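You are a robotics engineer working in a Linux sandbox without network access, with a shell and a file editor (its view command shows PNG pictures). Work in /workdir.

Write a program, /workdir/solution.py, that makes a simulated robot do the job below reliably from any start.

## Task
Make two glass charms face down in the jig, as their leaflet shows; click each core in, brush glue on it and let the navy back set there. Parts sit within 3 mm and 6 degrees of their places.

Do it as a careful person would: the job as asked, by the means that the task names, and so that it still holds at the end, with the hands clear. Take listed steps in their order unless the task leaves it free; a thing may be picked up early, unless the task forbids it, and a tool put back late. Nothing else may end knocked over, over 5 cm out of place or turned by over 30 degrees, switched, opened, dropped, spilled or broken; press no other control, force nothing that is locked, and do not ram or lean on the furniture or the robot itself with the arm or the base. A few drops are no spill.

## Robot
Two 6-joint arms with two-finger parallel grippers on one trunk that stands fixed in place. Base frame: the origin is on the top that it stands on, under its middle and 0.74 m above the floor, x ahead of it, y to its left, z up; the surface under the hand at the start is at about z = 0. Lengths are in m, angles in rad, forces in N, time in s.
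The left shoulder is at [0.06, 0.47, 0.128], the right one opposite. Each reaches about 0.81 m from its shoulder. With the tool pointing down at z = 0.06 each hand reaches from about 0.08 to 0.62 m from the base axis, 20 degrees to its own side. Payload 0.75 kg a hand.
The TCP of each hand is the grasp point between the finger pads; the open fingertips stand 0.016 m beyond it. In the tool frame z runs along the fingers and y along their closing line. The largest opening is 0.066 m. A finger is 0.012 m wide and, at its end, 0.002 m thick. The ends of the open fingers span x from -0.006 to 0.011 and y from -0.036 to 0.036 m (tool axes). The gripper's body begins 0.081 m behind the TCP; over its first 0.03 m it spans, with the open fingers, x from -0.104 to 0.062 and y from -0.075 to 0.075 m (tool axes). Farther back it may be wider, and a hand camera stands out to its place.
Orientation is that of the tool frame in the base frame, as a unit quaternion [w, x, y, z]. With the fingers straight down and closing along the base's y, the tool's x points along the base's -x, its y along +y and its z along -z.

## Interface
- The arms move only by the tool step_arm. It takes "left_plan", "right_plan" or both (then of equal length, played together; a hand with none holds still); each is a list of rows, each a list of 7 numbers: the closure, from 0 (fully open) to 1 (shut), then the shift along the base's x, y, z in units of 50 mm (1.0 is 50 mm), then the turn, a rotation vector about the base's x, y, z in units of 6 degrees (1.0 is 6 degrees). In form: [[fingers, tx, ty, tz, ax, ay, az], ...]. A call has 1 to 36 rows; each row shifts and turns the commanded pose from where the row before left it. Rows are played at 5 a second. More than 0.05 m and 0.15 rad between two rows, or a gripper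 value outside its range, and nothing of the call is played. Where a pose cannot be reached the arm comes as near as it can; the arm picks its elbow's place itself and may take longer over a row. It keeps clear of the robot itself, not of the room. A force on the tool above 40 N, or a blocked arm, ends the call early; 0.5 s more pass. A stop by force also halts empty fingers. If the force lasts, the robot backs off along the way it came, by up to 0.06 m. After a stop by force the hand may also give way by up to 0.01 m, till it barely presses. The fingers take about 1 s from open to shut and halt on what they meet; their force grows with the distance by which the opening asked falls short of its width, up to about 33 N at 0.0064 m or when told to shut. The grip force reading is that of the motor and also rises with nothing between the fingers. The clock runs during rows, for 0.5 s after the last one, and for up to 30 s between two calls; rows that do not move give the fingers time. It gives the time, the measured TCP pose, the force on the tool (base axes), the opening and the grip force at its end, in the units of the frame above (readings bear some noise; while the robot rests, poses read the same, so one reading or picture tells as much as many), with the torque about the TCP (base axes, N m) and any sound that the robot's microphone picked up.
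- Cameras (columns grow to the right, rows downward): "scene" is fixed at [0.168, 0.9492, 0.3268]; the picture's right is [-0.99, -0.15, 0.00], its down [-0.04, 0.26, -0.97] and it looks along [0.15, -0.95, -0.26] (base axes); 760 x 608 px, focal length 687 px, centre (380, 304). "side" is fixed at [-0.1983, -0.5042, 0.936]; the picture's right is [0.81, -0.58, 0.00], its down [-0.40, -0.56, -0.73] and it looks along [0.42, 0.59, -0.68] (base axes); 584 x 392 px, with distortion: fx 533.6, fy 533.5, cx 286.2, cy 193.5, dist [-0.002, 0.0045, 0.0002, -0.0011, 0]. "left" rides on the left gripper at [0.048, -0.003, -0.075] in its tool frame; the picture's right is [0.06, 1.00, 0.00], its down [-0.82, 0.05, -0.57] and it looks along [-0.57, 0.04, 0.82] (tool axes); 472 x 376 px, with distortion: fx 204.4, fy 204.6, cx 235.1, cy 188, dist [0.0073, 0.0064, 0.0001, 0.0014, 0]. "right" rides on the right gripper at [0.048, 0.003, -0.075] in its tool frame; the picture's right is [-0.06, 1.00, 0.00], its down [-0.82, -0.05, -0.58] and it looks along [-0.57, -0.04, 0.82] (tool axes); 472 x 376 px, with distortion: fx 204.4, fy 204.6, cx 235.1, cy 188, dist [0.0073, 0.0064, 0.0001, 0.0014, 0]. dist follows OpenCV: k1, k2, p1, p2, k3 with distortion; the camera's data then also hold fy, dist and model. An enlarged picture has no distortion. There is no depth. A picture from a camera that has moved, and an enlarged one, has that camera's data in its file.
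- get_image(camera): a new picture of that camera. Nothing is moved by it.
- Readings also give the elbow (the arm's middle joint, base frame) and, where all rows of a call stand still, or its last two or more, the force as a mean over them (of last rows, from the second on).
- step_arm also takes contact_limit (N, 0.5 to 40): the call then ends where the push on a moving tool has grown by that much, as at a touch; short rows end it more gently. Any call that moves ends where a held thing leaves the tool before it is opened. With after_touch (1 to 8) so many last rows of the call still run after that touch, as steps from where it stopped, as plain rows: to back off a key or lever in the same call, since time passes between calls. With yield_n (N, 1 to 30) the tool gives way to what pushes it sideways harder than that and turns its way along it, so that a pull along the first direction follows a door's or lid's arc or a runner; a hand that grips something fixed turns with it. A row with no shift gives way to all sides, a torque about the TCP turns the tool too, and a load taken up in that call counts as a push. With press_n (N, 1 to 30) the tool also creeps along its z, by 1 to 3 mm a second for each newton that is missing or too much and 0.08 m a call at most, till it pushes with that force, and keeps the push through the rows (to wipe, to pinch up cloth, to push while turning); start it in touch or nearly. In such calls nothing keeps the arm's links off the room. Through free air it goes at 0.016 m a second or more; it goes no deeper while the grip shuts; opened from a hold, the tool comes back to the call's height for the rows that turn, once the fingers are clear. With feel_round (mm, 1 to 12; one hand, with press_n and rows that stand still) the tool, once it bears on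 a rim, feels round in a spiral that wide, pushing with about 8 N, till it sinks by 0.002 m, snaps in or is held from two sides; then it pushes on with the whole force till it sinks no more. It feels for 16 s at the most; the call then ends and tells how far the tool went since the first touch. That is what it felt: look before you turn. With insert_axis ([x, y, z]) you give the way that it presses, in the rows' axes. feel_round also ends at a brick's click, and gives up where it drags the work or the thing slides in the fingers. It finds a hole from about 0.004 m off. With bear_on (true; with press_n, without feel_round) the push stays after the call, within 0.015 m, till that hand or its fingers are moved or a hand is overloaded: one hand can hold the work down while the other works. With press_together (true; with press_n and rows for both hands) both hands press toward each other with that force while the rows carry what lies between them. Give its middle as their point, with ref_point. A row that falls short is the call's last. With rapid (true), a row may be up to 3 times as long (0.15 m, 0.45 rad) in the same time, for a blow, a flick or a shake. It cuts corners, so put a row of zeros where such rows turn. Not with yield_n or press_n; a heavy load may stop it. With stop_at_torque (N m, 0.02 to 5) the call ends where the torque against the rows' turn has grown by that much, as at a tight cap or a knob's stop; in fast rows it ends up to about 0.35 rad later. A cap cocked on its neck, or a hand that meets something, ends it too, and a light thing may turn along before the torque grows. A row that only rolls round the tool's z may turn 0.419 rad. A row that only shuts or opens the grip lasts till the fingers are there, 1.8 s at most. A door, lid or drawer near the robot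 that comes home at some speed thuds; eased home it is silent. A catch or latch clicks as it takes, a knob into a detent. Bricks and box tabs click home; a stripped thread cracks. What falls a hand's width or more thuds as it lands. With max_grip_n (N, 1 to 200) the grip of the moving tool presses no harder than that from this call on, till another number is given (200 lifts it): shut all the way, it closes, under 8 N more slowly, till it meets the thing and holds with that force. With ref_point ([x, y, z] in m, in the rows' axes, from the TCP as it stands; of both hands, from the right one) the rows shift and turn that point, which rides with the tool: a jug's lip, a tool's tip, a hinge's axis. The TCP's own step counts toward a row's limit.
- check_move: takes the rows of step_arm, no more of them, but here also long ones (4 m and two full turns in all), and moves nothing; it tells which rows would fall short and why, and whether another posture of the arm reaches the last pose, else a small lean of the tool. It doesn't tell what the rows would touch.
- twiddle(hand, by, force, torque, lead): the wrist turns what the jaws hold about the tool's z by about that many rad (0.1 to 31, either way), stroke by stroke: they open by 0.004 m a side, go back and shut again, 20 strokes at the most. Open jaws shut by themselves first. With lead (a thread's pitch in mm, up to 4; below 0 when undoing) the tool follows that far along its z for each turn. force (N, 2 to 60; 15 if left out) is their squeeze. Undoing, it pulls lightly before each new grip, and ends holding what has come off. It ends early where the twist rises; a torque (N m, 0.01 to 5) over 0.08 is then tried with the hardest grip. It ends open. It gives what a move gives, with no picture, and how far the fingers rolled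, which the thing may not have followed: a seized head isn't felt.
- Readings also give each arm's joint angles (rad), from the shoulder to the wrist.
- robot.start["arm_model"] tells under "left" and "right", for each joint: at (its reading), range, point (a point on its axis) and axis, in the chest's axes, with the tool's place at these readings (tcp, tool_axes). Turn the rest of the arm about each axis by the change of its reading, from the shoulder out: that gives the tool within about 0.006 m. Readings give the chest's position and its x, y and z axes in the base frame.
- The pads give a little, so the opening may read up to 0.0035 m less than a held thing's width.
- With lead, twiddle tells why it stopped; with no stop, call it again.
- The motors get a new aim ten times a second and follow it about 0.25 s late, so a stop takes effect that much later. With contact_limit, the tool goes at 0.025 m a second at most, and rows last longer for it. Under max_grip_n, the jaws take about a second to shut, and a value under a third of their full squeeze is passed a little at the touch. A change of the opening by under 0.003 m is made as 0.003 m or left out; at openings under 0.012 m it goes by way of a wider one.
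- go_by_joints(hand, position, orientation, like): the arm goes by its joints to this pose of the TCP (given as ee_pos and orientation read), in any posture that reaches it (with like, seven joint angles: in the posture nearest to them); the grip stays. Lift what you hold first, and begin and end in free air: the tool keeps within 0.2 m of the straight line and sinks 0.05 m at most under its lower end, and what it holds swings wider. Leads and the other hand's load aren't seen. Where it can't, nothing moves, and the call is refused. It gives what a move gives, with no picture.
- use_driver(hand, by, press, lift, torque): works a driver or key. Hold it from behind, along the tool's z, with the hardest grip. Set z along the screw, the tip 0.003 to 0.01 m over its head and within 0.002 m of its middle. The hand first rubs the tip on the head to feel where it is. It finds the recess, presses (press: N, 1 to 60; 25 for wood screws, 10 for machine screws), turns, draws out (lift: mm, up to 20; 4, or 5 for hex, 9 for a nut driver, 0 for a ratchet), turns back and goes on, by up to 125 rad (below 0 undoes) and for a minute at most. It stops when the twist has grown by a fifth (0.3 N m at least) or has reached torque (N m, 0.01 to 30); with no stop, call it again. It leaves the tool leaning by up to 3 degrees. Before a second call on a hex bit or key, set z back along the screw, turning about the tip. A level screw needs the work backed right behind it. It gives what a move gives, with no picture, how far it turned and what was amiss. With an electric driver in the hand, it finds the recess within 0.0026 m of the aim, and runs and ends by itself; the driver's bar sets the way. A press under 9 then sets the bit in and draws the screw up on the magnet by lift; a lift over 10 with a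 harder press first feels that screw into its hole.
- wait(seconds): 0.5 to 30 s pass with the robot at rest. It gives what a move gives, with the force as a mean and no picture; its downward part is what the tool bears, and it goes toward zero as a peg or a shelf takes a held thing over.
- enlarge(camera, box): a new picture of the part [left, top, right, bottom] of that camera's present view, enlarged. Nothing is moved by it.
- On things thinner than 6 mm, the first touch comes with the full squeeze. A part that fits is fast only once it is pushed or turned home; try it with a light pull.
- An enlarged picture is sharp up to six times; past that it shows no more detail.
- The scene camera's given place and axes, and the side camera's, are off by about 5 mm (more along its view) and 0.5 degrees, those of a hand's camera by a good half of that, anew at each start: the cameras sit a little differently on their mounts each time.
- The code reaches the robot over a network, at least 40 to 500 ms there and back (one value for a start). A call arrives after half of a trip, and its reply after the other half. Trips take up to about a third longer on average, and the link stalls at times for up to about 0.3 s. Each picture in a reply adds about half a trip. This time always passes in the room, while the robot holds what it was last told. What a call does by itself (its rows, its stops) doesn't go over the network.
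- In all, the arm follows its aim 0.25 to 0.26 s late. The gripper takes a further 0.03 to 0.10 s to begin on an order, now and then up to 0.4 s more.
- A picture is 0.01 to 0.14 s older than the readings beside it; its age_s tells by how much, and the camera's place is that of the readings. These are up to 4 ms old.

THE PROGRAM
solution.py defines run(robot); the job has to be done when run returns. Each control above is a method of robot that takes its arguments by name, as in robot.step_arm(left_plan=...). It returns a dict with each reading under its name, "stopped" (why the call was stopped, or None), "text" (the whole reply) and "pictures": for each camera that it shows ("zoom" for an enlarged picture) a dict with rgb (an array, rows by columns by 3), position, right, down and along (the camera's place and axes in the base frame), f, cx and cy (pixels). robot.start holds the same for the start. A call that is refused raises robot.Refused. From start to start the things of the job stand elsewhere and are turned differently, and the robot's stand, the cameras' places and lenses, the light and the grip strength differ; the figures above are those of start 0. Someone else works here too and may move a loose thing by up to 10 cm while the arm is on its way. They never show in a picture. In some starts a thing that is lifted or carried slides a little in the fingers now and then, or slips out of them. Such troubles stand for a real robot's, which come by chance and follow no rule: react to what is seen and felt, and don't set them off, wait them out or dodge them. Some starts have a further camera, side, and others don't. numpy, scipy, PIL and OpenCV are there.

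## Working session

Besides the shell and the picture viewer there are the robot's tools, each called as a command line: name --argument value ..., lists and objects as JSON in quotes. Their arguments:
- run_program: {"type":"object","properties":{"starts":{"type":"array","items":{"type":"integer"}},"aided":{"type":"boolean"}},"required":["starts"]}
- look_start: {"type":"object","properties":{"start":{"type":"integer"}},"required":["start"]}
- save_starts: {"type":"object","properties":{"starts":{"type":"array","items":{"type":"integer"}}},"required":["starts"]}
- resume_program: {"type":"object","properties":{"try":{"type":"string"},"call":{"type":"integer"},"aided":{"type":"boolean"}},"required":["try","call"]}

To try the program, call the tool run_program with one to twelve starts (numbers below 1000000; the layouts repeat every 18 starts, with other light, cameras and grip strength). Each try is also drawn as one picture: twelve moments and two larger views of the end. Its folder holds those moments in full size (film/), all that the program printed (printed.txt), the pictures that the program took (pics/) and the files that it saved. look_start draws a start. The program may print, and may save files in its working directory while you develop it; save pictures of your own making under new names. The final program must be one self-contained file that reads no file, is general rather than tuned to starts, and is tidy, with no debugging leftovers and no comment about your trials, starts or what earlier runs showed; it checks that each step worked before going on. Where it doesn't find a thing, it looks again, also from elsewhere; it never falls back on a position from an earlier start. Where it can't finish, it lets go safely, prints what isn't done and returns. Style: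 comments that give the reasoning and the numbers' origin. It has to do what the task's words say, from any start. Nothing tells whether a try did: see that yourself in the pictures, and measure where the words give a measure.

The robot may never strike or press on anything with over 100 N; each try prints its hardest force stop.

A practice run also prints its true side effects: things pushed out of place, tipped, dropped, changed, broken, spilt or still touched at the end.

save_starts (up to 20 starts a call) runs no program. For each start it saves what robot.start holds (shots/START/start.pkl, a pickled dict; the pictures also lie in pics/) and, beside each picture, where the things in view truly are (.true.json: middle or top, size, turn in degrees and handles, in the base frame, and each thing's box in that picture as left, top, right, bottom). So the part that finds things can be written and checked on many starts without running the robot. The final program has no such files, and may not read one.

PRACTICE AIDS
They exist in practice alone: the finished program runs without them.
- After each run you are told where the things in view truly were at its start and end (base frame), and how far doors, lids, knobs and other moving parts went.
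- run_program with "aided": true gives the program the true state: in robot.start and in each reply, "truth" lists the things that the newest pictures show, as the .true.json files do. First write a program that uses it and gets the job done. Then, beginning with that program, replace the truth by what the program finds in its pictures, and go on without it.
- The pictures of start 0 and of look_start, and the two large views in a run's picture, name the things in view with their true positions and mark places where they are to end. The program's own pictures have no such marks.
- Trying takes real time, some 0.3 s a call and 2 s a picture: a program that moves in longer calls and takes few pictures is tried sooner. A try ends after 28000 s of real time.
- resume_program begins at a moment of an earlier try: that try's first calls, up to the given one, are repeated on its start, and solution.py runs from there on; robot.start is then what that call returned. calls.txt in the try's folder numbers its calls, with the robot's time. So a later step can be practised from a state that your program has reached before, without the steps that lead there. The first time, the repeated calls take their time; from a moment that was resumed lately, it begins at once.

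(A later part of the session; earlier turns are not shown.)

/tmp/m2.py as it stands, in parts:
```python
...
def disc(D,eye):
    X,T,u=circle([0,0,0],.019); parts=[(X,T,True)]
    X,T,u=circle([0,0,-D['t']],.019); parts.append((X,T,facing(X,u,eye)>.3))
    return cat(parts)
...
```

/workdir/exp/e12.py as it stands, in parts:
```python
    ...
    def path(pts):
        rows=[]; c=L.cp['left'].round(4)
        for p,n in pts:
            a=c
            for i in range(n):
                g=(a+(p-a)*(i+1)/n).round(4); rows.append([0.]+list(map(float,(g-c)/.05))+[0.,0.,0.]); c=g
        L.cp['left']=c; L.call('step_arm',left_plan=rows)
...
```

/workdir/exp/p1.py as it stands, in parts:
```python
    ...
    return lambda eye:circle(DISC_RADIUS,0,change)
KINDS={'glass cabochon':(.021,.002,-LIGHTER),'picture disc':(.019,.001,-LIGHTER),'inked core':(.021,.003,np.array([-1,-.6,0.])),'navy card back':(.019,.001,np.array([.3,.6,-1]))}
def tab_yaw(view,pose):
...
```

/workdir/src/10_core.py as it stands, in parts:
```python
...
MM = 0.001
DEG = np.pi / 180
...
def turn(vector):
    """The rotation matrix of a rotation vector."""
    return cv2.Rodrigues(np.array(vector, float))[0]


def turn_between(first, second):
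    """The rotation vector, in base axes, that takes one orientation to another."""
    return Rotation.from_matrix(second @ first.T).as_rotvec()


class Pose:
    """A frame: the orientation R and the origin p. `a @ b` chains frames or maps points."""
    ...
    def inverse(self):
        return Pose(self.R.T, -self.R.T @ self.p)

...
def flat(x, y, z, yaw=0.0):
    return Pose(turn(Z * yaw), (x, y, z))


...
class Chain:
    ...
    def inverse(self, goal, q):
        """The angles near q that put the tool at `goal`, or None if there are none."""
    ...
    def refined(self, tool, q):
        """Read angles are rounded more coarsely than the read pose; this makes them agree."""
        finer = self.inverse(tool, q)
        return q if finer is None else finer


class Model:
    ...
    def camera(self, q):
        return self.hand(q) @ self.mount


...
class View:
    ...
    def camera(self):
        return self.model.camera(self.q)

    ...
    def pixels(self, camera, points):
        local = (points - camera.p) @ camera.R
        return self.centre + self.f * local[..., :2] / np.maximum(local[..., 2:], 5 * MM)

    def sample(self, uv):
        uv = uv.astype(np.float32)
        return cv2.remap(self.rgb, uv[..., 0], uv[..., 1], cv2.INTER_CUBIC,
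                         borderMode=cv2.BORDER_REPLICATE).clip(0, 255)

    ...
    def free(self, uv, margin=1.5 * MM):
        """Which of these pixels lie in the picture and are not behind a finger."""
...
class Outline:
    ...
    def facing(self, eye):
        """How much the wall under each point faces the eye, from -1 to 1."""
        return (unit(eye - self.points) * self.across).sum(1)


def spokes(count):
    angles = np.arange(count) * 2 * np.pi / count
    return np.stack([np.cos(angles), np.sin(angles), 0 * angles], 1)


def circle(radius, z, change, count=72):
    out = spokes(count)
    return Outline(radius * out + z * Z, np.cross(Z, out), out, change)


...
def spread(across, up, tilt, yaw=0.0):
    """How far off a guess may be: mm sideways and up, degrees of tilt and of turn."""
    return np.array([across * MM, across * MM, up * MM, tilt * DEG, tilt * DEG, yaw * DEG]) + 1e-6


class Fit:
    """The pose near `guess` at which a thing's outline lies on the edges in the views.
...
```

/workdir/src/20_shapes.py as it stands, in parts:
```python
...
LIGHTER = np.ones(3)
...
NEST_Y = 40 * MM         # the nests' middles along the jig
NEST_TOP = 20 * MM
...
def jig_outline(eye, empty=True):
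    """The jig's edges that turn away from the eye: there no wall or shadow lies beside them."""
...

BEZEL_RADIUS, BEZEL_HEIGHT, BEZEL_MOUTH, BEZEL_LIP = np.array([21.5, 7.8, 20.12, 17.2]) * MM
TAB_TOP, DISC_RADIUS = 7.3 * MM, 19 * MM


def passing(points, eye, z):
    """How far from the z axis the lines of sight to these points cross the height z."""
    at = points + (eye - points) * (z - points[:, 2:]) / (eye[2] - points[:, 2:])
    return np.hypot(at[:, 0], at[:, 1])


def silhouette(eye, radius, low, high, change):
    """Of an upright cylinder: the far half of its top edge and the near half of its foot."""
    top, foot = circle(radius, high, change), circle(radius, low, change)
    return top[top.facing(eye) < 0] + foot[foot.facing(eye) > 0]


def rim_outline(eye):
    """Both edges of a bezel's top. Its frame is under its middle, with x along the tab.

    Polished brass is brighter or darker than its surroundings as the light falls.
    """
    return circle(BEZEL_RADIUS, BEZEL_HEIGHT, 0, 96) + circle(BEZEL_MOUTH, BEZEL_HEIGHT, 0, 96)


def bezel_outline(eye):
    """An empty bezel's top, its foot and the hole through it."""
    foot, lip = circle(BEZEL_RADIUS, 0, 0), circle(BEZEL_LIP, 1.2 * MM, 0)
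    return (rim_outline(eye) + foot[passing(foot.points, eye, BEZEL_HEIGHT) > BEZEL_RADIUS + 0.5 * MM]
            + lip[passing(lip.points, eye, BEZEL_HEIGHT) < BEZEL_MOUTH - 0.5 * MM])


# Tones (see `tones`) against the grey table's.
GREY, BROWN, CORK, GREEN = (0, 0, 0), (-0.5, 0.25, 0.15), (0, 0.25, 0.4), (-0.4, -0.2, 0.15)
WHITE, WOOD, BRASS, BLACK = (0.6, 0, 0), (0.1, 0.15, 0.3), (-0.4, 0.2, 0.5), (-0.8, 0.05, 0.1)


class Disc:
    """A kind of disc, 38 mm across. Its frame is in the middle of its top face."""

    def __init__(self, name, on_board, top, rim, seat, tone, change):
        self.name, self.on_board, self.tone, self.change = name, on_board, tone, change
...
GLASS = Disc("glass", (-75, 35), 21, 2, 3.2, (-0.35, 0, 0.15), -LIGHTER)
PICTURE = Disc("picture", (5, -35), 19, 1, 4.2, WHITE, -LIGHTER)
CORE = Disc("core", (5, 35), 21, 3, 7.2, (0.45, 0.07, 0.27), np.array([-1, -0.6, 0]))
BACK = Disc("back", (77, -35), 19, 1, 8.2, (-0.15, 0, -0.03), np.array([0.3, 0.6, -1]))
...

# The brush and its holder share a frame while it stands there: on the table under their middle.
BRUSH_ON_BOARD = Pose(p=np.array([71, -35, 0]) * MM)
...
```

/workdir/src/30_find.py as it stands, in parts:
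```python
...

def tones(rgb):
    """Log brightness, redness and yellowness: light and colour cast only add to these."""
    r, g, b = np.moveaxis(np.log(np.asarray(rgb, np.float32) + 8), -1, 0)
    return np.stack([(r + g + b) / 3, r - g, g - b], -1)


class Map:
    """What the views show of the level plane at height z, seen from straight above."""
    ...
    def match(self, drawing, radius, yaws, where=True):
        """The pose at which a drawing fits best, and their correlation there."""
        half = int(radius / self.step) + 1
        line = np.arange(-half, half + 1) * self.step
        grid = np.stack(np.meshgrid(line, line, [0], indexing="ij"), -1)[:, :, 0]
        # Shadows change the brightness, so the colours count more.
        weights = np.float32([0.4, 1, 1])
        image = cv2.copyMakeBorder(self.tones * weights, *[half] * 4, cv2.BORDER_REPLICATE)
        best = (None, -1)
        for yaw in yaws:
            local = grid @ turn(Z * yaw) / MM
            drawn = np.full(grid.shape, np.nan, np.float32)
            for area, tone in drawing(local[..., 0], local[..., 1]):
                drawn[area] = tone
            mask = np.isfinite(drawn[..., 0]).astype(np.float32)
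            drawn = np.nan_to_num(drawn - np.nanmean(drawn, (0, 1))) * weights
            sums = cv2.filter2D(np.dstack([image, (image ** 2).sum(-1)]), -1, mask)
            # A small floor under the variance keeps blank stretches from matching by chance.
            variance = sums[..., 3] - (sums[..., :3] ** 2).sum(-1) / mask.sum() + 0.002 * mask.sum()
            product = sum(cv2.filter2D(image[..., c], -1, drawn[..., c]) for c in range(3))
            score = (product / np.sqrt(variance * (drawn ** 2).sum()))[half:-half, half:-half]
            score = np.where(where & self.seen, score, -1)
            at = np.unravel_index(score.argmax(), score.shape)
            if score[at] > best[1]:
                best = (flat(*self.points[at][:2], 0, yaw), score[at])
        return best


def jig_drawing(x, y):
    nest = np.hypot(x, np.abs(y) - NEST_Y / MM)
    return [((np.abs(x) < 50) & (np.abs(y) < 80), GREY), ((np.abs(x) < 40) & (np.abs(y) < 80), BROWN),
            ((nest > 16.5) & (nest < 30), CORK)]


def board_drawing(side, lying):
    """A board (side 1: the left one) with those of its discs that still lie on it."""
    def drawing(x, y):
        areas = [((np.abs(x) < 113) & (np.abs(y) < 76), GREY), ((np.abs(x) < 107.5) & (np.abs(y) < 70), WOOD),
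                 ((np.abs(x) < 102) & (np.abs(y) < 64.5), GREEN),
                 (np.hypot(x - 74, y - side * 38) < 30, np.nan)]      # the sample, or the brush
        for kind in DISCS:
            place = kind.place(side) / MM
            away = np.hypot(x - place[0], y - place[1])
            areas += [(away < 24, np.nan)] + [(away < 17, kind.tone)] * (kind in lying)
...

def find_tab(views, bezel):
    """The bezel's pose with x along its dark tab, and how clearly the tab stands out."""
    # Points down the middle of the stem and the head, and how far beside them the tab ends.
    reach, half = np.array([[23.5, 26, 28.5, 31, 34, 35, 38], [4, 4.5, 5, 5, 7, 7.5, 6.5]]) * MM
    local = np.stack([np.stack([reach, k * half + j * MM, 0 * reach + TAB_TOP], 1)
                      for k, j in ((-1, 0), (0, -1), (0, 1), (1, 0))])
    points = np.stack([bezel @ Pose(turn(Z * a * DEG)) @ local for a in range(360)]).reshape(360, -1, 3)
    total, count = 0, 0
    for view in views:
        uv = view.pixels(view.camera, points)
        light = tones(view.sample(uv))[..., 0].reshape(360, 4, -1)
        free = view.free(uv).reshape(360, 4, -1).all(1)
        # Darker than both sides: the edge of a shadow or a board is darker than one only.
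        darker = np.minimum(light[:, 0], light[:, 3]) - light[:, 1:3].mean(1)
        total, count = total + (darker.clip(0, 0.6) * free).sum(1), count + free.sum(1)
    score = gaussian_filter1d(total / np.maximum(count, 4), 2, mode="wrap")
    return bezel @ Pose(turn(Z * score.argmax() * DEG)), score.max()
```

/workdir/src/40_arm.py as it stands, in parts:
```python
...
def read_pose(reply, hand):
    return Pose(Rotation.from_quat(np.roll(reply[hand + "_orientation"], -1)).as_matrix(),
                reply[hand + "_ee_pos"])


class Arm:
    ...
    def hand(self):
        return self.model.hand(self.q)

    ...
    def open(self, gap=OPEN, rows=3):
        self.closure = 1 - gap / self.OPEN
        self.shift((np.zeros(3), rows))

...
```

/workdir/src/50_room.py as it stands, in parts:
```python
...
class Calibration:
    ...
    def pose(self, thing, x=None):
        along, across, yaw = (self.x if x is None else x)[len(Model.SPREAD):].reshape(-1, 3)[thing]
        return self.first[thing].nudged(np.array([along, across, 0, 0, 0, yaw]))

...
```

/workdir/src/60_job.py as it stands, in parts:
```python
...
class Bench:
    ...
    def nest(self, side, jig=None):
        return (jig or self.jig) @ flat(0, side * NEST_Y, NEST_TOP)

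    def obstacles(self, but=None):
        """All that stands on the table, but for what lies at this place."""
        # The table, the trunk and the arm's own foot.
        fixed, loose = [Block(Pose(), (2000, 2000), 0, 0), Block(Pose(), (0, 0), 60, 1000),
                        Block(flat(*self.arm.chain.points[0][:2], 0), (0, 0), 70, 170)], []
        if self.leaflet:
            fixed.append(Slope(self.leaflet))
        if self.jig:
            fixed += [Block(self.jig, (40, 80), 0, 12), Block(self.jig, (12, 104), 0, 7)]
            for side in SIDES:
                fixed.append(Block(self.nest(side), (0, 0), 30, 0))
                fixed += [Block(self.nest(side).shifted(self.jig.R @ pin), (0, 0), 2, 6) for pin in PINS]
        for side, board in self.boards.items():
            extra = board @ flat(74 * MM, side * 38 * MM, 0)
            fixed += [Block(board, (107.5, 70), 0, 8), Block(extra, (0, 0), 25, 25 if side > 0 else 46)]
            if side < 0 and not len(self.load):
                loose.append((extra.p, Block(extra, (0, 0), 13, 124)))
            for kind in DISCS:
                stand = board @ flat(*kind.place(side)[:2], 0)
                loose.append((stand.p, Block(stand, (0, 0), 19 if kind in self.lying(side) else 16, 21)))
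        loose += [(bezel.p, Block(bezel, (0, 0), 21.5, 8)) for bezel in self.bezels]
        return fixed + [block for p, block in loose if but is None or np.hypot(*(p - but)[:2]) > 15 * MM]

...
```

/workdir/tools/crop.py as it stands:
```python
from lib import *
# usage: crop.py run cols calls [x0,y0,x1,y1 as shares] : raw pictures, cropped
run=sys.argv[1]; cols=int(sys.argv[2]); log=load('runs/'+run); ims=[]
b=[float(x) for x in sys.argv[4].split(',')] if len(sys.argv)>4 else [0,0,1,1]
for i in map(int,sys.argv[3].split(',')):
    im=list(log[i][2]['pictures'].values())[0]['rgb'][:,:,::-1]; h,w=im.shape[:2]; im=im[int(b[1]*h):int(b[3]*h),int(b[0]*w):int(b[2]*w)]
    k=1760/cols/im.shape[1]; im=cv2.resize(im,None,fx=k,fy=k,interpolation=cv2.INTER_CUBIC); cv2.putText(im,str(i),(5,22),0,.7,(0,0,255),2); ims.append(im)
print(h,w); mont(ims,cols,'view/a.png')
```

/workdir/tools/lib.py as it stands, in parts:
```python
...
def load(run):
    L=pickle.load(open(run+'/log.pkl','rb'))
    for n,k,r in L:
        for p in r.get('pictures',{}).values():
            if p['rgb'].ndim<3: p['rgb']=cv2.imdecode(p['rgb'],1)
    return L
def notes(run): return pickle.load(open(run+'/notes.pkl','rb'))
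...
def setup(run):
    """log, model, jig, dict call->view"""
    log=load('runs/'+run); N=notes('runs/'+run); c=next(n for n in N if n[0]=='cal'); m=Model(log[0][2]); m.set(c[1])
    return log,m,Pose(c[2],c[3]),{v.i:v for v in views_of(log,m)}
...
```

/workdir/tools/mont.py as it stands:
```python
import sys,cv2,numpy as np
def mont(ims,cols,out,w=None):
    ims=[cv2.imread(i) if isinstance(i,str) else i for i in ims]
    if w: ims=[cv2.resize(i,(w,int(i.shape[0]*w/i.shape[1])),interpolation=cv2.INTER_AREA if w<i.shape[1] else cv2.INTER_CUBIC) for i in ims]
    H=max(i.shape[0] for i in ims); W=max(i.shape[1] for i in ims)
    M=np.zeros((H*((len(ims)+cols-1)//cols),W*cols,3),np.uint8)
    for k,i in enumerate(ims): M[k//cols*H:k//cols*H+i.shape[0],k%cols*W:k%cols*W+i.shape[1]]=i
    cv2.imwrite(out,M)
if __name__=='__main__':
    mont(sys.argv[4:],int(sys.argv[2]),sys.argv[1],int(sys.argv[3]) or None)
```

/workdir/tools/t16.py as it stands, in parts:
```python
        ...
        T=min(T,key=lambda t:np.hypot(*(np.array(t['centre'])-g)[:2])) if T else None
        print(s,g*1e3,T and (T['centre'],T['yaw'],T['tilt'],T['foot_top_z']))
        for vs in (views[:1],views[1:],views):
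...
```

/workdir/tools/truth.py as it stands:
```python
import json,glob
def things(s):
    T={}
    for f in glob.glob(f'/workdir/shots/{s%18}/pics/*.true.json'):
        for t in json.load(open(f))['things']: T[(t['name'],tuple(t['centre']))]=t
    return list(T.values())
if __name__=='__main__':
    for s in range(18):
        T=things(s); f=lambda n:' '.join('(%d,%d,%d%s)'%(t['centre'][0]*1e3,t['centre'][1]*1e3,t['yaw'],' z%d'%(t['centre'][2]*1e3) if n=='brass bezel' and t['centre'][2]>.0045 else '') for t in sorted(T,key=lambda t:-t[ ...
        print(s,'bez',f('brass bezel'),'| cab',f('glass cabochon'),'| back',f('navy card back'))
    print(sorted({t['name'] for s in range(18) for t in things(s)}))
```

View /workdir/view/a.png

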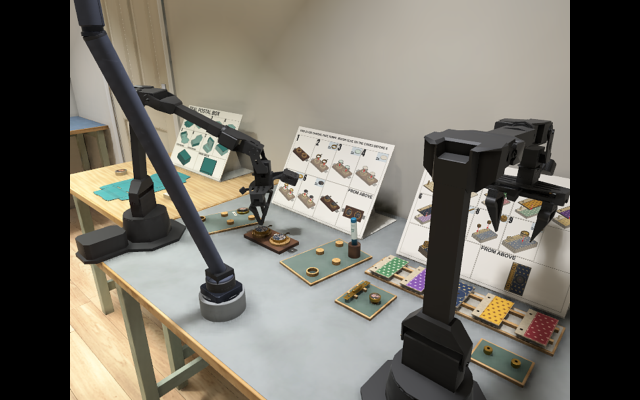

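```bash
cd /workdir && for r in 018_start10 018_start15 019_start16 020_start10 020_start15 029_start10 029_start3; do echo $r; python - <<E
import sys; sys.path.insert(0,'tools')
from lib import *
print([n[0] for n in notes('runs/$r') if isinstance(n[1],str) and n[1]=='fits'])
E
grep -E "^(glass|picture|core)|TRUE" runs/$r/printed.txt | cut -c1-150; done; cat tools/t11.py
```

```text
018_start10
[42]
018_start15
[42, 46, 56, 63, 67, 71, 80, 90, 94]
   TRUE bra(295,200 y-92 t0 z28)
   TRUE bra(294,119 y-91 t0 z28)
glass 1 [-1.26 -0.14  0.62] 1.0 yaw -45 lean 0
019_start16
[]
020_start10
[42, 45, 55, 62, 66, 70, 80, 88, 92, 101, 109, 113]
   TRUE bra(294,200 y-86 t0 z28)
   TRUE bra(294,120 y-90 t0 z28)
glass 1 [-0.69 -0.68  1.25] 1.0 yaw -15 lean 0
   TRUE gla(285,199 y-96 t0 z23) bra(295,200 y-86 t0 z28)
glass -1 [-0.04 -0.2   1.38] 1.0 yaw -60 lean 5
020_start15
[42, 46, 54, 62, 66, 70, 79, 90, 94, 102, 109, 113, 122, 131, 135, 144, 152, 156, 167, 175, 179, 188, 194, 198, 209, 217, 229, 241]
   TRUE bra(294,200 y-91 t0 z28)
   TRUE bra(294,120 y-91 t0 z28)
glass 1 [-0.79  0.26  1.4 ] 1.0 yaw -15 lean 0
   TRUE gla(284,200 y-91 t0 z23) bra(294,200 y-92 t0 z28)
glass -1 [0.18 0.03 0.7 ] 1.0 yaw -60 lean 0
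   TRUE bra(294,120 y-91 t0 z28) gla(284,122 y-86 t14 z33)
picture 1 [-0.39  0.15  0.92] 1.0 yaw -45 lean 0
   TRUE gla(284,200 y-91 t0 z23) pic(284,200 y-91 t0 z24) bra(294,200 y-92 t0 z28)
picture -1 [ 0.44 -0.02  0.57] 1.0 yaw -135 lean 0
   TRUE bra(294,120 y-91 t0 z28) gla(285,119 y-86 t0 z23) pic(285,119 y-92 t0 z24)
core 1 [-0.02 -0.26 -0.01] 0.93 yaw -45 lean 0
   TRUE gla(284,200 y-91 t0 z23) pic(284,201 y-91 t0 z24) bra(294,200 y-92 t0 z28) ink(285,200 y-91 t0 z29)
core -1 [ 0.36  0.   -0.04] 0.99 yaw -45 lean 20
   TRUE bra(295,121 y-90 t0 z28) gla(285,121 y-86 t0 z23) pic(285,121 y-91 t0 z24) ink(285,121 y-90 t0 z29)
   TRUE gla(284,200 y-91 t0 z23) pic(284,201 y-91 t0 z24) bra(294,200 y-92 t0 z28) ink(284,200 y-91 t0 z28)
   TRUE bra(294,120 y-90 t0 z28) gla(284,120 y-86 t0 z23) pic(284,120 y-91 t0 z24) ink(284,120 y-90 t0 z28)
029_start10
[]
029_start3
[]
from lib import *
ims=[]
def strength(v,pose,R,Zs):
    out=np.zeros((len(Zs),len(R))); S=spokes(180); cam=v.camera
    for i,z in enumerate(Zs):
        P=pose@((R[:,None,None]*S+z*Z)*MM); uv=v.pixels(cam,P); c=np.log(v.sample(uv)+10); g=np.linalg.norm(np.gradient(c,axis=0),axis=2)
        f=v.free(uv); out[i]=(np.tanh(g/.03)*f).sum(1)/f.sum(1).clip(1)
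    return out
R=np.arange(15.5,23,.05); Zs=np.arange(-1,9.1,.25)
groups={'empty':[('020_start15',62,1),('020_start15',90,-1),('020_start15',102,1),('020_start15',122,-1)],
 'glass':[('020_start15',109,1),('020_start15',144,1),('020_start15',167,-1)],
 'pic':[('020_start15',152,1),('020_start15',175,-1),('020_start15',188,1),('020_start15',209,-1)],
 'core':[('020_start15',194,1),('020_start15',217,-1)],'clicked':[('020_start15',229,1),('020_start15',241,-1)]}
log,m,jig,V=setup('020_start15')
def rim(eye):
    return circle(21.5*MM,7.8*MM,0,120)+circle(20.0*MM,7.8*MM,0,120)
for name,L in groups.items():
    tot=0
    for _,i,side in L:
        v=V[i]; j=Fit([v],lambda e:jig_outline(e,False),jig,spread(.8,.6,0)); nest=j.pose@flat(0,side*NEST_Y,NEST_TOP)
        f=Fit([v],rim,nest,spread(.6,0,0)); print(name,i,(nest.inverse()@f.pose.p)*1e3,round(f.support,2),'eye',(nest.inverse()@v.camera.p)*1e3)
        tot=tot+strength(v,f.pose,R,Zs)/len(L)
    im=cv2.applyColorMap(cv2.resize((tot*255).clip(0,255).astype(np.uint8)[::-1],None,fx=5,fy=8,interpolation=cv2.INTER_CUBIC),cv2.COLORMAP_JET)
    for r in range(16,23): cv2.putText(im,str(r),(int((r-15.5)/.05*5)-8,12),0,.45,(255,255,255),1); cv2.line(im,(int((r-15.5)/.05*5+2),14),(int((r-15.5)/.05*5+2),20),(255,255,255))
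    for z in range(0,9,2): cv2.putText(im,str(z),(2,int((9-z)/.25*8)+8),0,.45,(255,255,255),1)
    cv2.putText(im,name,(20,40),0,.6,(255,255,255),1); ims.append(im)
    pk=[(round(R[b],2),Zs[a],round(tot[a,b],2)) for a,b in zip(*np.nonzero((tot==cv2.dilate(tot,np.ones((9,9))))&(tot>.35)))]; print('   peaks',[tuple(map(float,p)) for p in pk])
mont(ims,2,'view/a.png')
```

```bash
cd /workdir && python tools/crop.py 020_start15 4 94,102,109,131,113,122,152,175,194,217,229,241
```

```text
376 472
```

View /workdir/view/a.png

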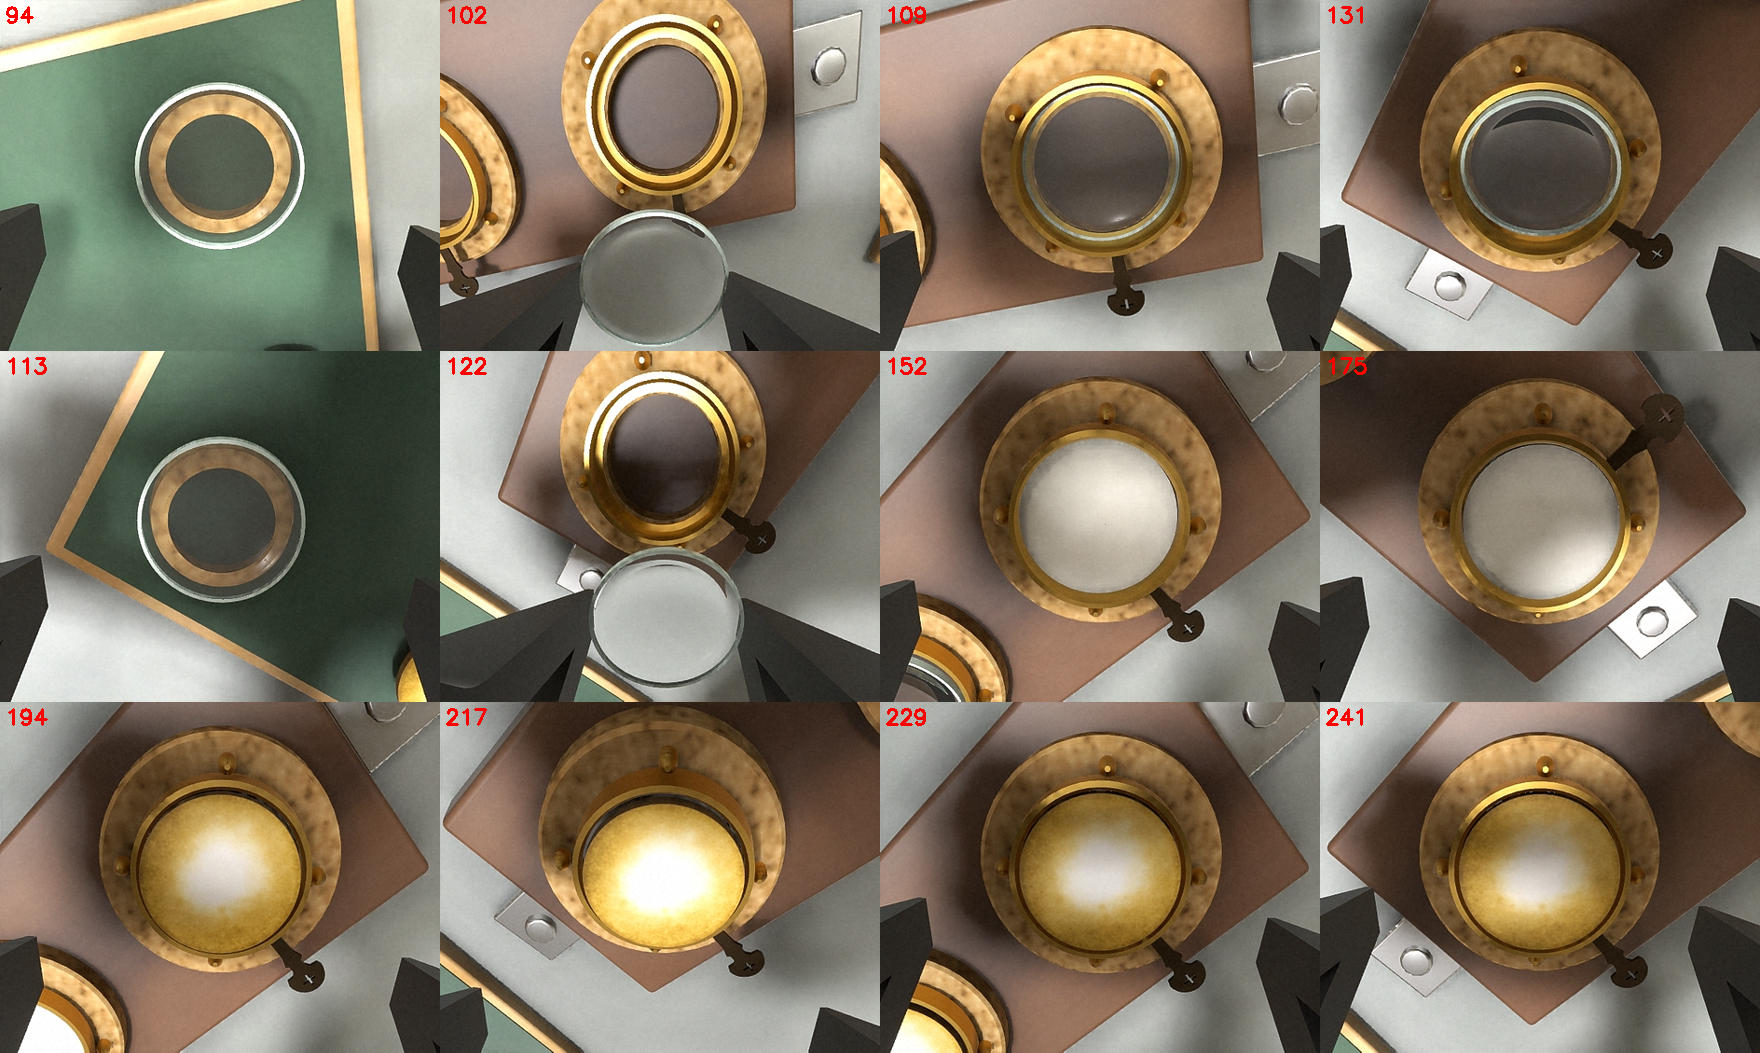

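```bash
cd /workdir && cat > tools/t20.py <<'E'
from lib import *
ims=[]
def strength(v,pose,R,Zs):
    out=np.zeros((len(Zs),len(R))); S=spokes(180); cam=v.camera; eye=pose.inverse()@cam.p
    for i,z in enumerate(Zs):
        L=(R[:,None,None]*S+z*Z)*MM; P=pose@L; uv=v.pixels(cam,P); c=np.log(v.sample(uv)+10); g=np.gradient(c[...,2]-c[...,0],axis=0)
        f=v.free(uv)&(passing(L.reshape(-1,3),eye,BEZEL_HEIGHT).reshape(L.shape[:2])<BEZEL_MOUTH); out[i]=(np.tanh(g/.03)*f).sum(1)/f.sum(1).clip(1)
    return out
R=np.arange(16,20,.05); Zs=np.arange(0,7.1,.25)
G=[('020_start15',109,1),('020_start15',144,1),('020_start15',167,-1),('020_start10',109,1),('020_start15',152,1),('020_start15',188,1),('020_start15',175,-1),('020_start15',209,-1)]
for run,i,side in G:
    log,m,jig,V=setup(run)
    v=V[i]; j=Fit([v],lambda e:jig_outline(e,False),jig,spread(.8,.6,0)); nest=j.pose@flat(0,side*NEST_Y,NEST_TOP)
    f=Fit([v],rim_outline,nest,spread(.6,0,0)); tot=strength(v,f.pose,R,Zs)
    im=cv2.applyColorMap(cv2.resize((tot*127+128).clip(0,255).astype(np.uint8)[::-1],None,fx=5,fy=8,interpolation=cv2.INTER_CUBIC),cv2.COLORMAP_JET)
    for r in range(17,20): cv2.putText(im,str(r),(int((r-16)/.05*5)-8,12),0,.45,(0,0,0),1)
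    for z in range(0,7,2): cv2.putText(im,str(z),(2,int((7-z)/.25*8)+8),0,.45,(0,0,0),1)
    cv2.putText(im,str(i),(20,40),0,.6,(0,0,0),1); ims.append(im)
    a,b=np.unravel_index(tot.argmax(),tot.shape); c,d=np.unravel_index(tot.argmin(),tot.shape); print(i,R[b].round(2),Zs[a],tot[a,b].round(2),'|',R[d].round(2),Zs[c],tot[c,d].round(2),(nest.inverse()@v.camera.p)*1e3)
mont(ims,4,'view/a.png')
from truth import things
print({t['name']:(t['size'],t['foot_top_z']) for t in things(15) if t['name'] in ('glass cabochon','picture disc','inked core','navy card back')})
for run,I in (('020_start15',(94,113)),('020_start10',(92,113)),('018_start15',(94,))):
    log,m,jig,V=setup(run)
    for i in I:
        v=V[i]; cam=v.camera; p=cam.p+cam.R[:,2]*0; d=cam.R@np.r_[(v.size/2-v.centre)/v.f,1]; p=cam.p+d*(.021-cam.p[2])/d[2]
        out=[]
        for r,ch in ((19,-LIGHTER),(18,LIGHTER)):
            f=Fit([v],lambda e:circle(r*MM,0,ch),Pose(p=p),spread(2,2,0)); out.append(f.pose.p)
            sc=(cam.p[2]-.021)/(cam.p[2]-f.pose.p[2]); print(run,i,'r at z21',round(r*sc,2),(cam.p+(f.pose.p-cam.p)*sc)*1e3,round(f.support,2),(cam.p-p)*1e3)
E
python tools/t20.py
```

```text
109 18.1 3.0 0.78 | 19.05 3.75 -0.91 [-43.6   11.32 138.4 ]
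144 19.95 7.0 0.67 | 19.6 2.5 -0.91 [-11.6   10.96 131.29]
167 18.75 3.75 0.31 | 19.95 4.0 -0.45 [  9.2   14.88 135.04]
109 18.15 3.0 0.73 | 19.15 4.0 -0.89 [-44.02   9.37 136.89]
152 16.1 3.75 0.0 | 19.1 4.0 -0.9 [-36.11  33.32 137.27]
188 19.95 7.0 0.34 | 19.5 2.75 -0.9 [-15.41   9.64 131.28]
175 17.7 2.75 0.01 | 18.9 5.5 -0.85 [ 28.95  35.84 138.77]
209 17.9 3.75 0.01 | 18.85 5.5 -0.83 [-31.48  31.19 110.4 ]
{'glass cabochon': ([0.038, 0.038, 0.007], [0.014, 0.021]), 'picture disc': ([0.038, 0.038, 0.001], [0.018, 0.019]), 'navy card back': ([0.038, 0.038, 0.001], [0.018, 0.019]), 'inked core': ([0.038, 0.038, 0.003], [0.018, 0.021])}
020_start15 94 r at z21 19.33 [220.66 438.23  21.  ] 0.97 [-40.28  26.19 124.54]
020_start15 94 r at z21 17.98 [220.46 438.31  21.  ] 0.96 [-40.28  26.19 124.54]
020_start15 113 r at z21 19.21 [238.18 -56.72  21.  ] 0.97 [-17.31  43.2  126.32]
020_start15 113 r at z21 18.16 [238.29 -56.84  21.  ] 0.99 [-17.31  43.2  126.32]
020_start10 92 r at z21 19.25 [206.53 447.25  21.  ] 1.0 [-42.09   9.1  123.96]
020_start10 92 r at z21 17.9 [206.27 447.35  21.  ] 0.97 [-42.09   9.1  123.96]
020_start10 113 r at z21 19.34 [238.94 -83.46  21.  ] 0.85 [-25.09  43.99 114.58]
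020_start10 113 r at z21 18.17 [239.02 -83.58  21.  ] 0.99 [-25.09  43.99 114.58]
018_start15 94 r at z21 18.63 [218.75 440.46  21.  ] 1.0 [-20.28  39.27 123.45]
018_start15 94 r at z21 17.4 [218.78 440.56  21.  ] 0.76 [-20.28  39.27 123.45]
```

View /workdir/view/a.png

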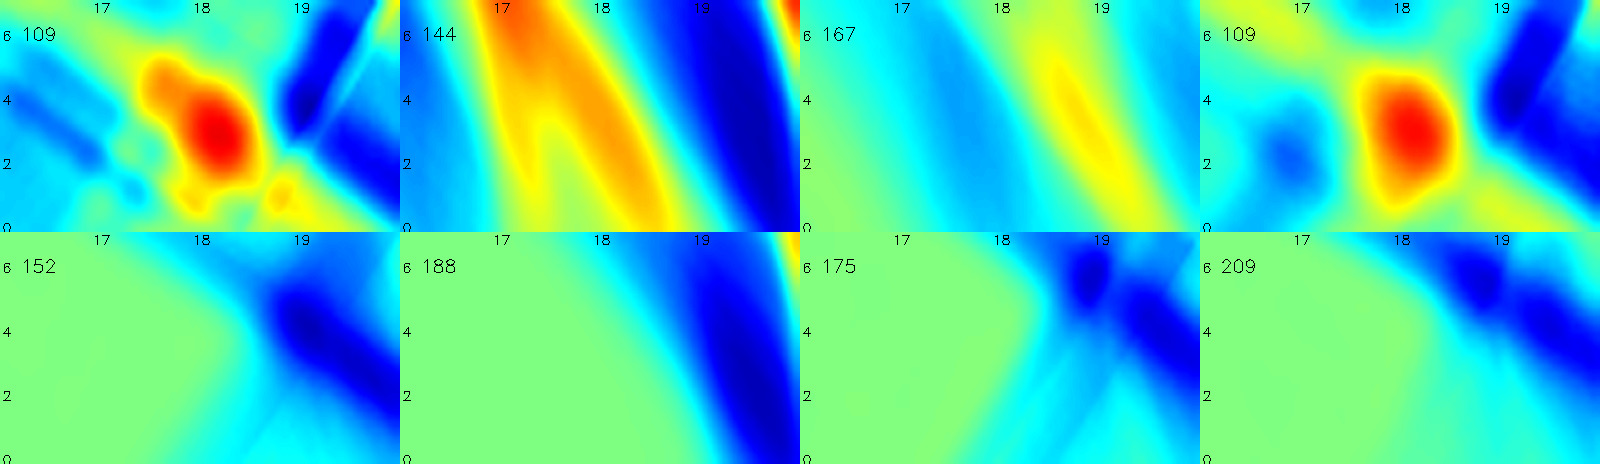

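```bash
cd /workdir && python - <<'E'
import sys; sys.path.insert(0,'tools')
from lib import *
log=load('runs/020_start15')
for i,(n,k,r) in enumerate(log):
    if 'heard' in r.get('text',''): print(i,n,{a:b for a,b in k.items() if a!='left_plan'},[x for x in r.keys() if not x.startswith(('left','right'))],[l for l in r['text'].split('\n') if 'heard' in l],r.get('heard'))
log=load('runs/020_start10'); print(log[-1][2]['stopped'], log[-1][2]['left_finger_gap'])
print(log[0][2]['arm_model']['left']['range'])
E
cat > tools/t21.py <<'E'
from lib import *
def any_outline(kind):
    if kind is GLASS: return lambda e: silhouette(e,19.2*MM,-kind.rim,0,0)+circle(18.1*MM,0,0)
    return lambda e: silhouette(e,DISC_RADIUS,-kind.rim,0,0)
def tone(v,pose):
    P=pose@np.concatenate([spokes(48)*r*MM for r in (11,13,15,17)]); uv=v.pixels(v.camera,P); t=tones(v.sample(uv[None])[0])[v.free(uv)]
    return np.r_[np.median(t,0),np.percentile(t[:,0],85)-np.percentile(t[:,0],15)]
for run,L in (('020_start15',[(GLASS,1,94,102),(GLASS,-1,113,122),(PICTURE,1,135,144),(PICTURE,-1,156,167),(CORE,1,179,188),(CORE,-1,198,209)]),('020_start10',[(GLASS,1,92,101)]),('025_start15',[(BACK,1,5,14),(BACK,-1,34,43)])):
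    log,m,jig,V=setup(run)
    for kind,side,a,b in L:
        v=V[a]; cam=v.camera; d=cam.R@np.r_[(v.size/2-v.centre)/v.f,1]; p=Pose(p=cam.p+d*(kind.top-cam.p[2])/d[2])
        f0=Fit([v],kind.outline,p,spread(4,.7,.5)); f1=Fit([v],any_outline(kind),p,spread(4,.7,.5))
        c=next(i for i in range(a,b) if log[i][1].get('max_grip_n')); r=log[c][2]; q=m.chain.refined(read_pose(r,'left'),np.array(r['left_joint angles'])[m.chain.used])
        held=m.hand(q).inverse()@f1.pose; y=held.p[1]; held.p[1]=0; w=V[b]
        h=Fit([w],any_outline(kind),w.hand@held,np.array([1.5*MM,.15*MM,1*MM,.3*DEG,2.5*DEG,1e-6]),w.hand.R); new=w.hand.inverse()@h.pose
        print(kind.name,(f0.pose.p-p.p)*1e3,(f1.pose.p-p.p)*1e3,round(f1.support,2),'tone',tone(v,f1.pose),'gap %.1f y %.1f'%(r['left_finger_gap']*1e3,y*1e3),'| held',(new.p-held.p)*1e3,(turn_between(held.R,new.R)/DEG)[1].round(1),round(h.support,2),tone(w,h.pose))
E
python tools/t21.py
```

```text
225 step_arm {'press_n': 18} ['stopped', 'text', 'time', 'chest position', 'chest axes', 'heard', 'truth', 'pictures'] ['heard: snap'] snap
237 step_arm {'press_n': 18} ['stopped', 'text', 'time', 'chest position', 'chest axes', 'heard', 'truth', 'pictures'] ['heard: snap'] snap
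stopped in row 4 (left hand): the held thing left the tool; the commanded pose is now the measured one 0.0073
[[-3.05433, 3.05433], [-1.81514, 1.22173], [0.0, 0.0], [0.03491, 3.10669], [-3.05433, 3.05433], [-1.8326, 2.19911], [-3.05433, 3.05433]]
glass [-0.84  0.35  1.39] [-0.53  0.14  0.26] 0.85 tone [4.83 0.16 0.32 0.64] gap 37.2 y 2.0 | held [-0.31  0.13 -0.12] -0.1 0.74 [4.79 0.01 0.08 0.29]
glass [0.2  0.15 0.69] [ 0.34 -0.16 -0.31] 0.99 tone [4.47 0.15 0.24 0.56] gap 37.0 y 0.6 | held [-0.16 -0.02  0.44] 1.3 0.78 [ 5.28 -0.02  0.03  0.09]
picture [-0.39  0.27  0.93] [-0.39  0.27  0.93] 1.0 tone [5.52 0.02 0.06 0.09] gap 37.2 y 0.0 | held [0.28 0.03 0.24] -0.3 0.87 [5.06 0.05 0.09 0.51]
picture [0.46 0.06 0.56] [0.46 0.06 0.57] 1.0 tone [5.17 0.06 0.11 0.06] gap 37.2 y 0.8 | held [-0.23  0.05  0.45] -0.8 0.86 [4.73 0.06 0.12 0.23]
core [-0.18 -0.3  -0.02] [-0.17 -0.32 -0.06] 0.93 tone [5.3  0.11 0.59 0.28] gap 37.0 y 0.6 | held [ 0.51  0.08 -0.96] -1.4 0.91 [4.43 0.23 0.72 0.62]
core [ 0.08  0.02 -0.06] [ 0.12 -0.02 -0.14] 0.99 tone [4.77 0.21 0.71 0.65] gap 37.2 y 0.2 | held [ 0.02  0.06 -0.08] 0.2 0.98 [5.   0.18 0.65 0.82]
glass [-0.96 -0.53  1.28] [-0.64 -0.59 -0.12] 0.82 tone [4.4  0.17 0.35 0.66] gap 37.4 y 0.1 | held [0.1  0.07 0.48] 2.4 0.89 [ 4.47 -0.01  0.09  0.29]
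back [-0.38  0.43  1.23] [-0.03  0.26  0.29] 0.89 tone [ 4.58  0.01 -0.    0.95] gap 37.2 y 1.1 | held [-0.67  0.08  0.64] 1.6 1.0 [4.   0.04 0.03 0.97]
back [-0.24  1.05  0.49] [-0.14  0.65 -0.56] 0.9 tone [ 4.75  0.   -0.    1.08] gap 37.2 y 1.4 | held [-0.33  0.01 -0.02] 1.0 0.96 [ 4.66  0.01 -0.01  0.87]
```

```bash
cd /workdir && cp -r src src_old && python - <<'E'
import re
s=open('src/20_shapes.py').read()
a=s.index("BEZEL_RADIUS, BEZEL_HEIGHT, BEZEL_MOUTH"); b=s.index("# The brush and its holder share")
new='''BEZEL_RADIUS, BEZEL_HEIGHT, BEZEL_MOUTH, BEZEL_LIP = np.array([21.5, 7.8, 20.12, 17.2]) * MM
TAB_TOP = 7.3 * MM
PINS = 24.3 * MM * spokes(8)[1::2]     # around each nest; they leave a bezel 0.8 mm of play


def passing(points, eye, z):
    """How far from the z axis the lines of sight to these points cross the height z."""
    at = points + (eye - points) * (z - points[:, 2:]) / (eye[2] - points[:, 2:])
    return np.hypot(at[:, 0], at[:, 1])


def rim_outline(eye):
    """Both edges of a bezel's top. Polished brass is bright or dark as the light falls."""
    return circle(BEZEL_RADIUS, BEZEL_HEIGHT, 0, 96) + circle(BEZEL_MOUTH, BEZEL_HEIGHT, 0, 96)


class Part:
    """A kind of round part. Its frame is in the middle of its wall's foot.

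    `seat` is the frame's height over the nest when the part is in place, and `stand` its place
    on the left board; the right board is the mirror image.
    """
    dome, force = 0.0, 4      # a card buckles under a hard grip

    def __init__(self, name, radius, height, seat, stand=(0, 0, 0)):
        self.name, self.radius, self.height, self.seat = name, radius * MM, height * MM, seat * MM
        self.stand = np.array(stand) * MM
        self.points = self.radius * spokes(24) + self.height * Z

    def place(self, side):
        return self.stand * [1, side, 1]

    def outline(self, eye):
        """The far half of the top edge and the near half of the foot."""
        top, foot = circle(self.radius, self.height, 0), circle(self.radius, 0, 0)
        return top[top.facing(eye) < 0] + foot[foot.facing(eye) > 0]


class Bezel(Part):
    """The brass ring. Its x axis runs along its tab."""
    force = 12

    def __init__(self):
        super().__init__("bezel", BEZEL_RADIUS / MM, BEZEL_HEIGHT / MM, 0)
        tab = np.array([(27, 0), (33, -5), (33, 5), (38, -4), (38, 4), (40.5, 0)]) * MM
        self.points = np.vstack([self.points, np.c_[tab, [TAB_TOP] * len(tab)]])

    def outline(self, eye):
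        foot, lip = circle(BEZEL_RADIUS, 0, 0), circle(BEZEL_LIP, 1.2 * MM, 0)
        return (rim_outline(eye) + foot[passing(foot.points, eye, BEZEL_HEIGHT) > BEZEL_RADIUS + 0.5 * MM]
                + lip[passing(lip.points, eye, BEZEL_HEIGHT) < BEZEL_MOUTH - 0.5 * MM])


class Glass(Part):
    """Clear but for a pale ring at its rim; its dome hangs under its frame."""
    dome = 5 * MM

    def outline(self, eye):
        return super().outline(eye) + circle(18.1 * MM, self.height, 0)


BEZEL = Bezel()
GLASS = Glass("glass", 19.2, 2, 1.3, (-75, 35, 19))
PICTURE = Part("picture", 19.1, 1, 3.5, (5, -35, 18))
CORE = Part("core", 19, 3, 6, (5, 35, 18))      # it sinks by 1 mm when it clicks
BACK = Part("back", 19, 1, 8, (77, -35, 18))
DISCS = [GLASS, PICTURE, CORE, BACK]

'''
s=s[:a]+new+s[b:]
open('src/20_shapes.py','w').write(s)

s=open('src/30_find.py').read()
s=s.replace('''def tones(rgb):''','''# Tones (see `tones`) against the grey table's.
GREY, BROWN, CORK, GREEN = (0, 0, 0), (-0.5, 0.25, 0.15), (0, 0.25, 0.4), (-0.4, -0.2, 0.15)
WHITE, WOOD, BRASS = (0.6, 0, 0), (0.1, 0.15, 0.3), (-0.4, 0.2, 0.5)
DISC_TONES = {GLASS: (-0.35, 0, 0.15), PICTURE: WHITE, CORE: (0.45, 0.07, 0.27), BACK: (-0.15, 0, -0.03)}


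def tones(rgb):''')
s=s.replace('''        for kind in DISCS:
            place = kind.place(side) / MM
            away = np.hypot(x - place[0], y - place[1])
            areas += [(away < 24, np.nan)] + [(away < 17, kind.tone)] * (kind in lying)''','''        for disc, tone in DISC_TONES.items():
            place = disc.place(side) / MM
            away = np.hypot(x - place[0], y - place[1])
            areas += [(away < 24, np.nan)] + [(away < 17, tone)] * (disc in lying)''')
s=s.replace('''        return best


def jig_drawing''','''        return best

    def rings(self, radius):
        """For each place, the share of a circle around it along which an edge runs."""
        slopes = np.gradient(self.tones * np.float32([0.6, 1, 1]), self.step / MM, axis=(0, 1))
        # Squared as complex numbers, slopes that rise and fall across the same line are alike.
        edges = ((slopes[0] + 1j * slopes[1]) ** 2).sum(-1)
        edges *= cv2.erode(self.seen.astype(np.uint8), np.ones((3, 3))) / (np.abs(edges) + 0.03 ** 2)
        half = int((radius + 2 * MM) / self.step)
        line = np.arange(-half, half + 1) * self.step
        around = line[:, None] + 1j * line
        ring = np.exp(-0.5 * ((np.abs(around) - radius) / (0.7 * MM)) ** 2)
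        kernel = ring * np.exp(2j * np.angle(around)) / ring.sum()
        return sum(cv2.filter2D(part(edges).astype(np.float32), -1, part(kernel).astype(np.float32),
                                borderType=cv2.BORDER_CONSTANT) for part in (np.real, np.imag))


def jig_drawing''')
a=s.index("def find_tab")
s=s[:a]+'''def tones_at(view, points):
    """The tones at these points, and which of them the view shows."""
    uv = view.pixels(view.camera, points)
    return tones(view.sample(uv.reshape(-1, uv.shape[-2], 2))).reshape(points.shape), view.free(uv)


def find_tab(views, bezel):
    """The bezel's pose with x along its dark brown tab, and how clearly the tab stands out."""
    # Points down the middle of the stem and the head, and how far beside them the tab ends.
    reach, half = np.array([[23.5, 26, 28.5, 31, 34, 35, 38], [4, 4.5, 5, 5, 7, 7.5, 6.5]]) * MM
    local = np.stack([np.stack([reach, k * half + j * MM, 0 * reach + TAB_TOP], 1)
                      for k, j in ((-1, 0), (0, -1), (0, 1), (1, 0))])
    points = np.stack([bezel @ Pose(turn(Z * a * DEG)) @ local for a in range(360)])
    total, count = 0, 0
    for view in views:
        seen, free = tones_at(view, points)
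        # The table and the jig are lighter than the tab, and the mat is greener.
        pale, free = seen @ [1, -1.5, 0], free.all(1)
        # It differs from both sides; the edge of a shadow or a board differs from one only.
        contrast = np.minimum(pale[:, 0], pale[:, 3]) - pale[:, 1:3].mean(1)
        total, count = total + (contrast.clip(0, 0.6) * free).sum(1), count + free.sum(1)
    score = gaussian_filter1d(total / np.maximum(count, 4), 2, mode="wrap")
    return bezel @ Pose(turn(Z * score.argmax() * DEG)), score.max()


def features(view, pose, height):
    radii = np.array([12, 14, 16, 17.3, 18.55])[:, None, None] * MM
    seen, free = tones_at(view, pose @ (radii * spokes(90) + height * Z))
    seen = seen[:, free.all(0)]
    grain = np.abs(np.diff(seen[:3, :, 0], axis=1)).mean()
    step = np.median(np.linalg.norm(seen[4] - seen[3], axis=1))
    return np.median(seen[1:3, :, 2]), np.median(seen[4, :, 2]), grain, step


def resting_poses(part, middle, tilts=(13, 25)):
    """Poses of a part whose top has its middle here: level, or leaning in some direction."""
    turns = [np.eye(3)] + [turn(axis * tilt * DEG) for tilt in tilts for axis in spokes(8)]
    return [Pose(R, middle - R @ (part.height * Z)) for R in turns]
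'''
open('src/30_find.py','w').write(s)
E
cat > tools/t22.py <<'E'
from lib import *
import time
for s in (2,5,6,7,8,16):
    run=f'030_start{s}'; log,m,jig,V=setup(run)
    P=[n for n in notes('runs/'+run) if isinstance(n[1],str) and n[1]=='pic']
    for a,b in zip(P[::2],P[1::2]):
        views=[V[a[0]],V[b[0]]]; g=a[2]; t0=time.time()
        best=[]
        for z in np.arange(2,36,4)*MM:
            plan=Map(views,z,g-.05,g+.05,.5*MM); sc=plan.rings(20.8*MM); at=np.unravel_index(sc.argmax(),sc.shape); best.append((sc[at],plan.points[at]))
        sc,p=max(best,key=lambda b:b[0]); t1=time.time()
        F=[Fit(views,BEZEL.outline,q,spread(1.5,2,2.5)) for q in resting_poses(BEZEL,p)]; f=max(F,key=lambda f:f.support)
        print(s,np.array([b[0] for b in best]),p*1e3,f.pose.p*1e3,round(f.support,2),[(round(t.yaw/DEG),round(float(c),2)) for vs in (views[:1],views[1:],views) for t,c in [find_tab(vs,f.pose)]],np.array(features(views[0],f.pose,BEZEL.height)),round(t1-t0,1),round(time.time()-t1,1))
E
mv src/60_job.py src/70_steps.py src_old/; python tools/t22.py
```

```text
2 [0.85 0.85 0.86 0.87 0.86 0.84 0.79 0.74 0.69] [180.5 314.5  14. ] [181.84 315.14   5.46] 0.92 [(-173, 0.55), (-174, 0.56), (-173, 0.55)] [0.07 0.76 0.05 0.43] 0.2 1.4
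2 [0.8  0.86 0.89 0.89 0.82 0.76 0.66 0.59 0.53] [196.    9.5  10. ] [196.05   8.96   0.12] 0.93 [(-109, 0.58), (-108, 0.58), (-108, 0.57)] [0.09 0.87 0.04 0.47] 0.2 1.3
5 [0.91 0.92 0.96 0.94 0.89 0.83 0.76 0.7  0.65] [384. 130.  10.] [384.34 129.26  -0.15] 0.94 [(45, 0.57), (45, 0.57), (45, 0.57)] [0.07 0.74 0.02 0.34] 0.2 1.1
5 [0.86 0.87 0.89 0.91 0.86 0.8  0.73 0.64 0.56] [183.5 298.5  14. ] [184.55 298.77   5.21] 0.92 [(160, 0.51), (161, 0.55), (160, 0.52)] [0.24 0.81 0.06 0.27] 0.2 1.2
6 [0.91 0.93 0.96 0.93 0.88 0.81 0.73 0.66 0.61] [400.5 175.5  10. ] [400.89 175.07  -0.07] 0.95 [(24, 0.57), (24, 0.57), (24, 0.57)] [0.04 0.72 0.02 0.3 ] 0.2 1.2
7 [0.92 0.94 0.96 0.94 0.9  0.85 0.79 0.73 0.67] [392. 243.  10.] [392.36 242.9    0.07] 0.94 [(50, 0.58), (50, 0.57), (50, 0.58)] [0.05 0.74 0.01 0.26] 0.2 1.1
7 [0.82 0.83 0.85 0.81 0.75 0.7  0.66 0.56 0.49] [264.5 -74.5  10. ] [263.88 -72.61   7.29] 0.4 [(28, 0.47), (29, 0.49), (28, 0.48)] [0.54 0.65 0.03 0.09] 0.2 1.3
8 [0.88 0.93 0.93 0.93 0.88 0.82 0.74 0.68 0.6 ] [260.5 140.   10. ] [260.69 138.88   0.19] 0.95 [(-63, 0.57), (-61, 0.52), (-62, 0.53)] [0.04 0.78 0.03 0.41] 0.2 1.3
8 [0.93 0.94 0.96 0.93 0.88 0.82 0.76 0.69 0.64] [455.5 206.5  10. ] [455.99 206.09  -0.31] 0.98 [(63, 0.58), (63, 0.58), (63, 0.58)] [-0.01  0.66  0.01  0.38] 0.2 1.2
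16 [0.88 0.89 0.88 0.89 0.9  0.86 0.8  0.73 0.68] [380.5  31.5  18. ] [381.16  29.12   4.3 ] 0.94 [(-5, 0.58), (-6, 0.49), (-6, 0.53)] [0.13 0.86 0.04 0.29] 0.2 1.3
16 [0.84 0.83 0.81 0.79 0.79 0.75 0.69 0.6  0.52] [237.5 369.    2. ] [240.48 366.51  -4.04] 0.5 [(117, 0.48), (126, 0.52), (124, 0.28)] [0.23 0.77 0.03 0.55] 0.2 1.2
```

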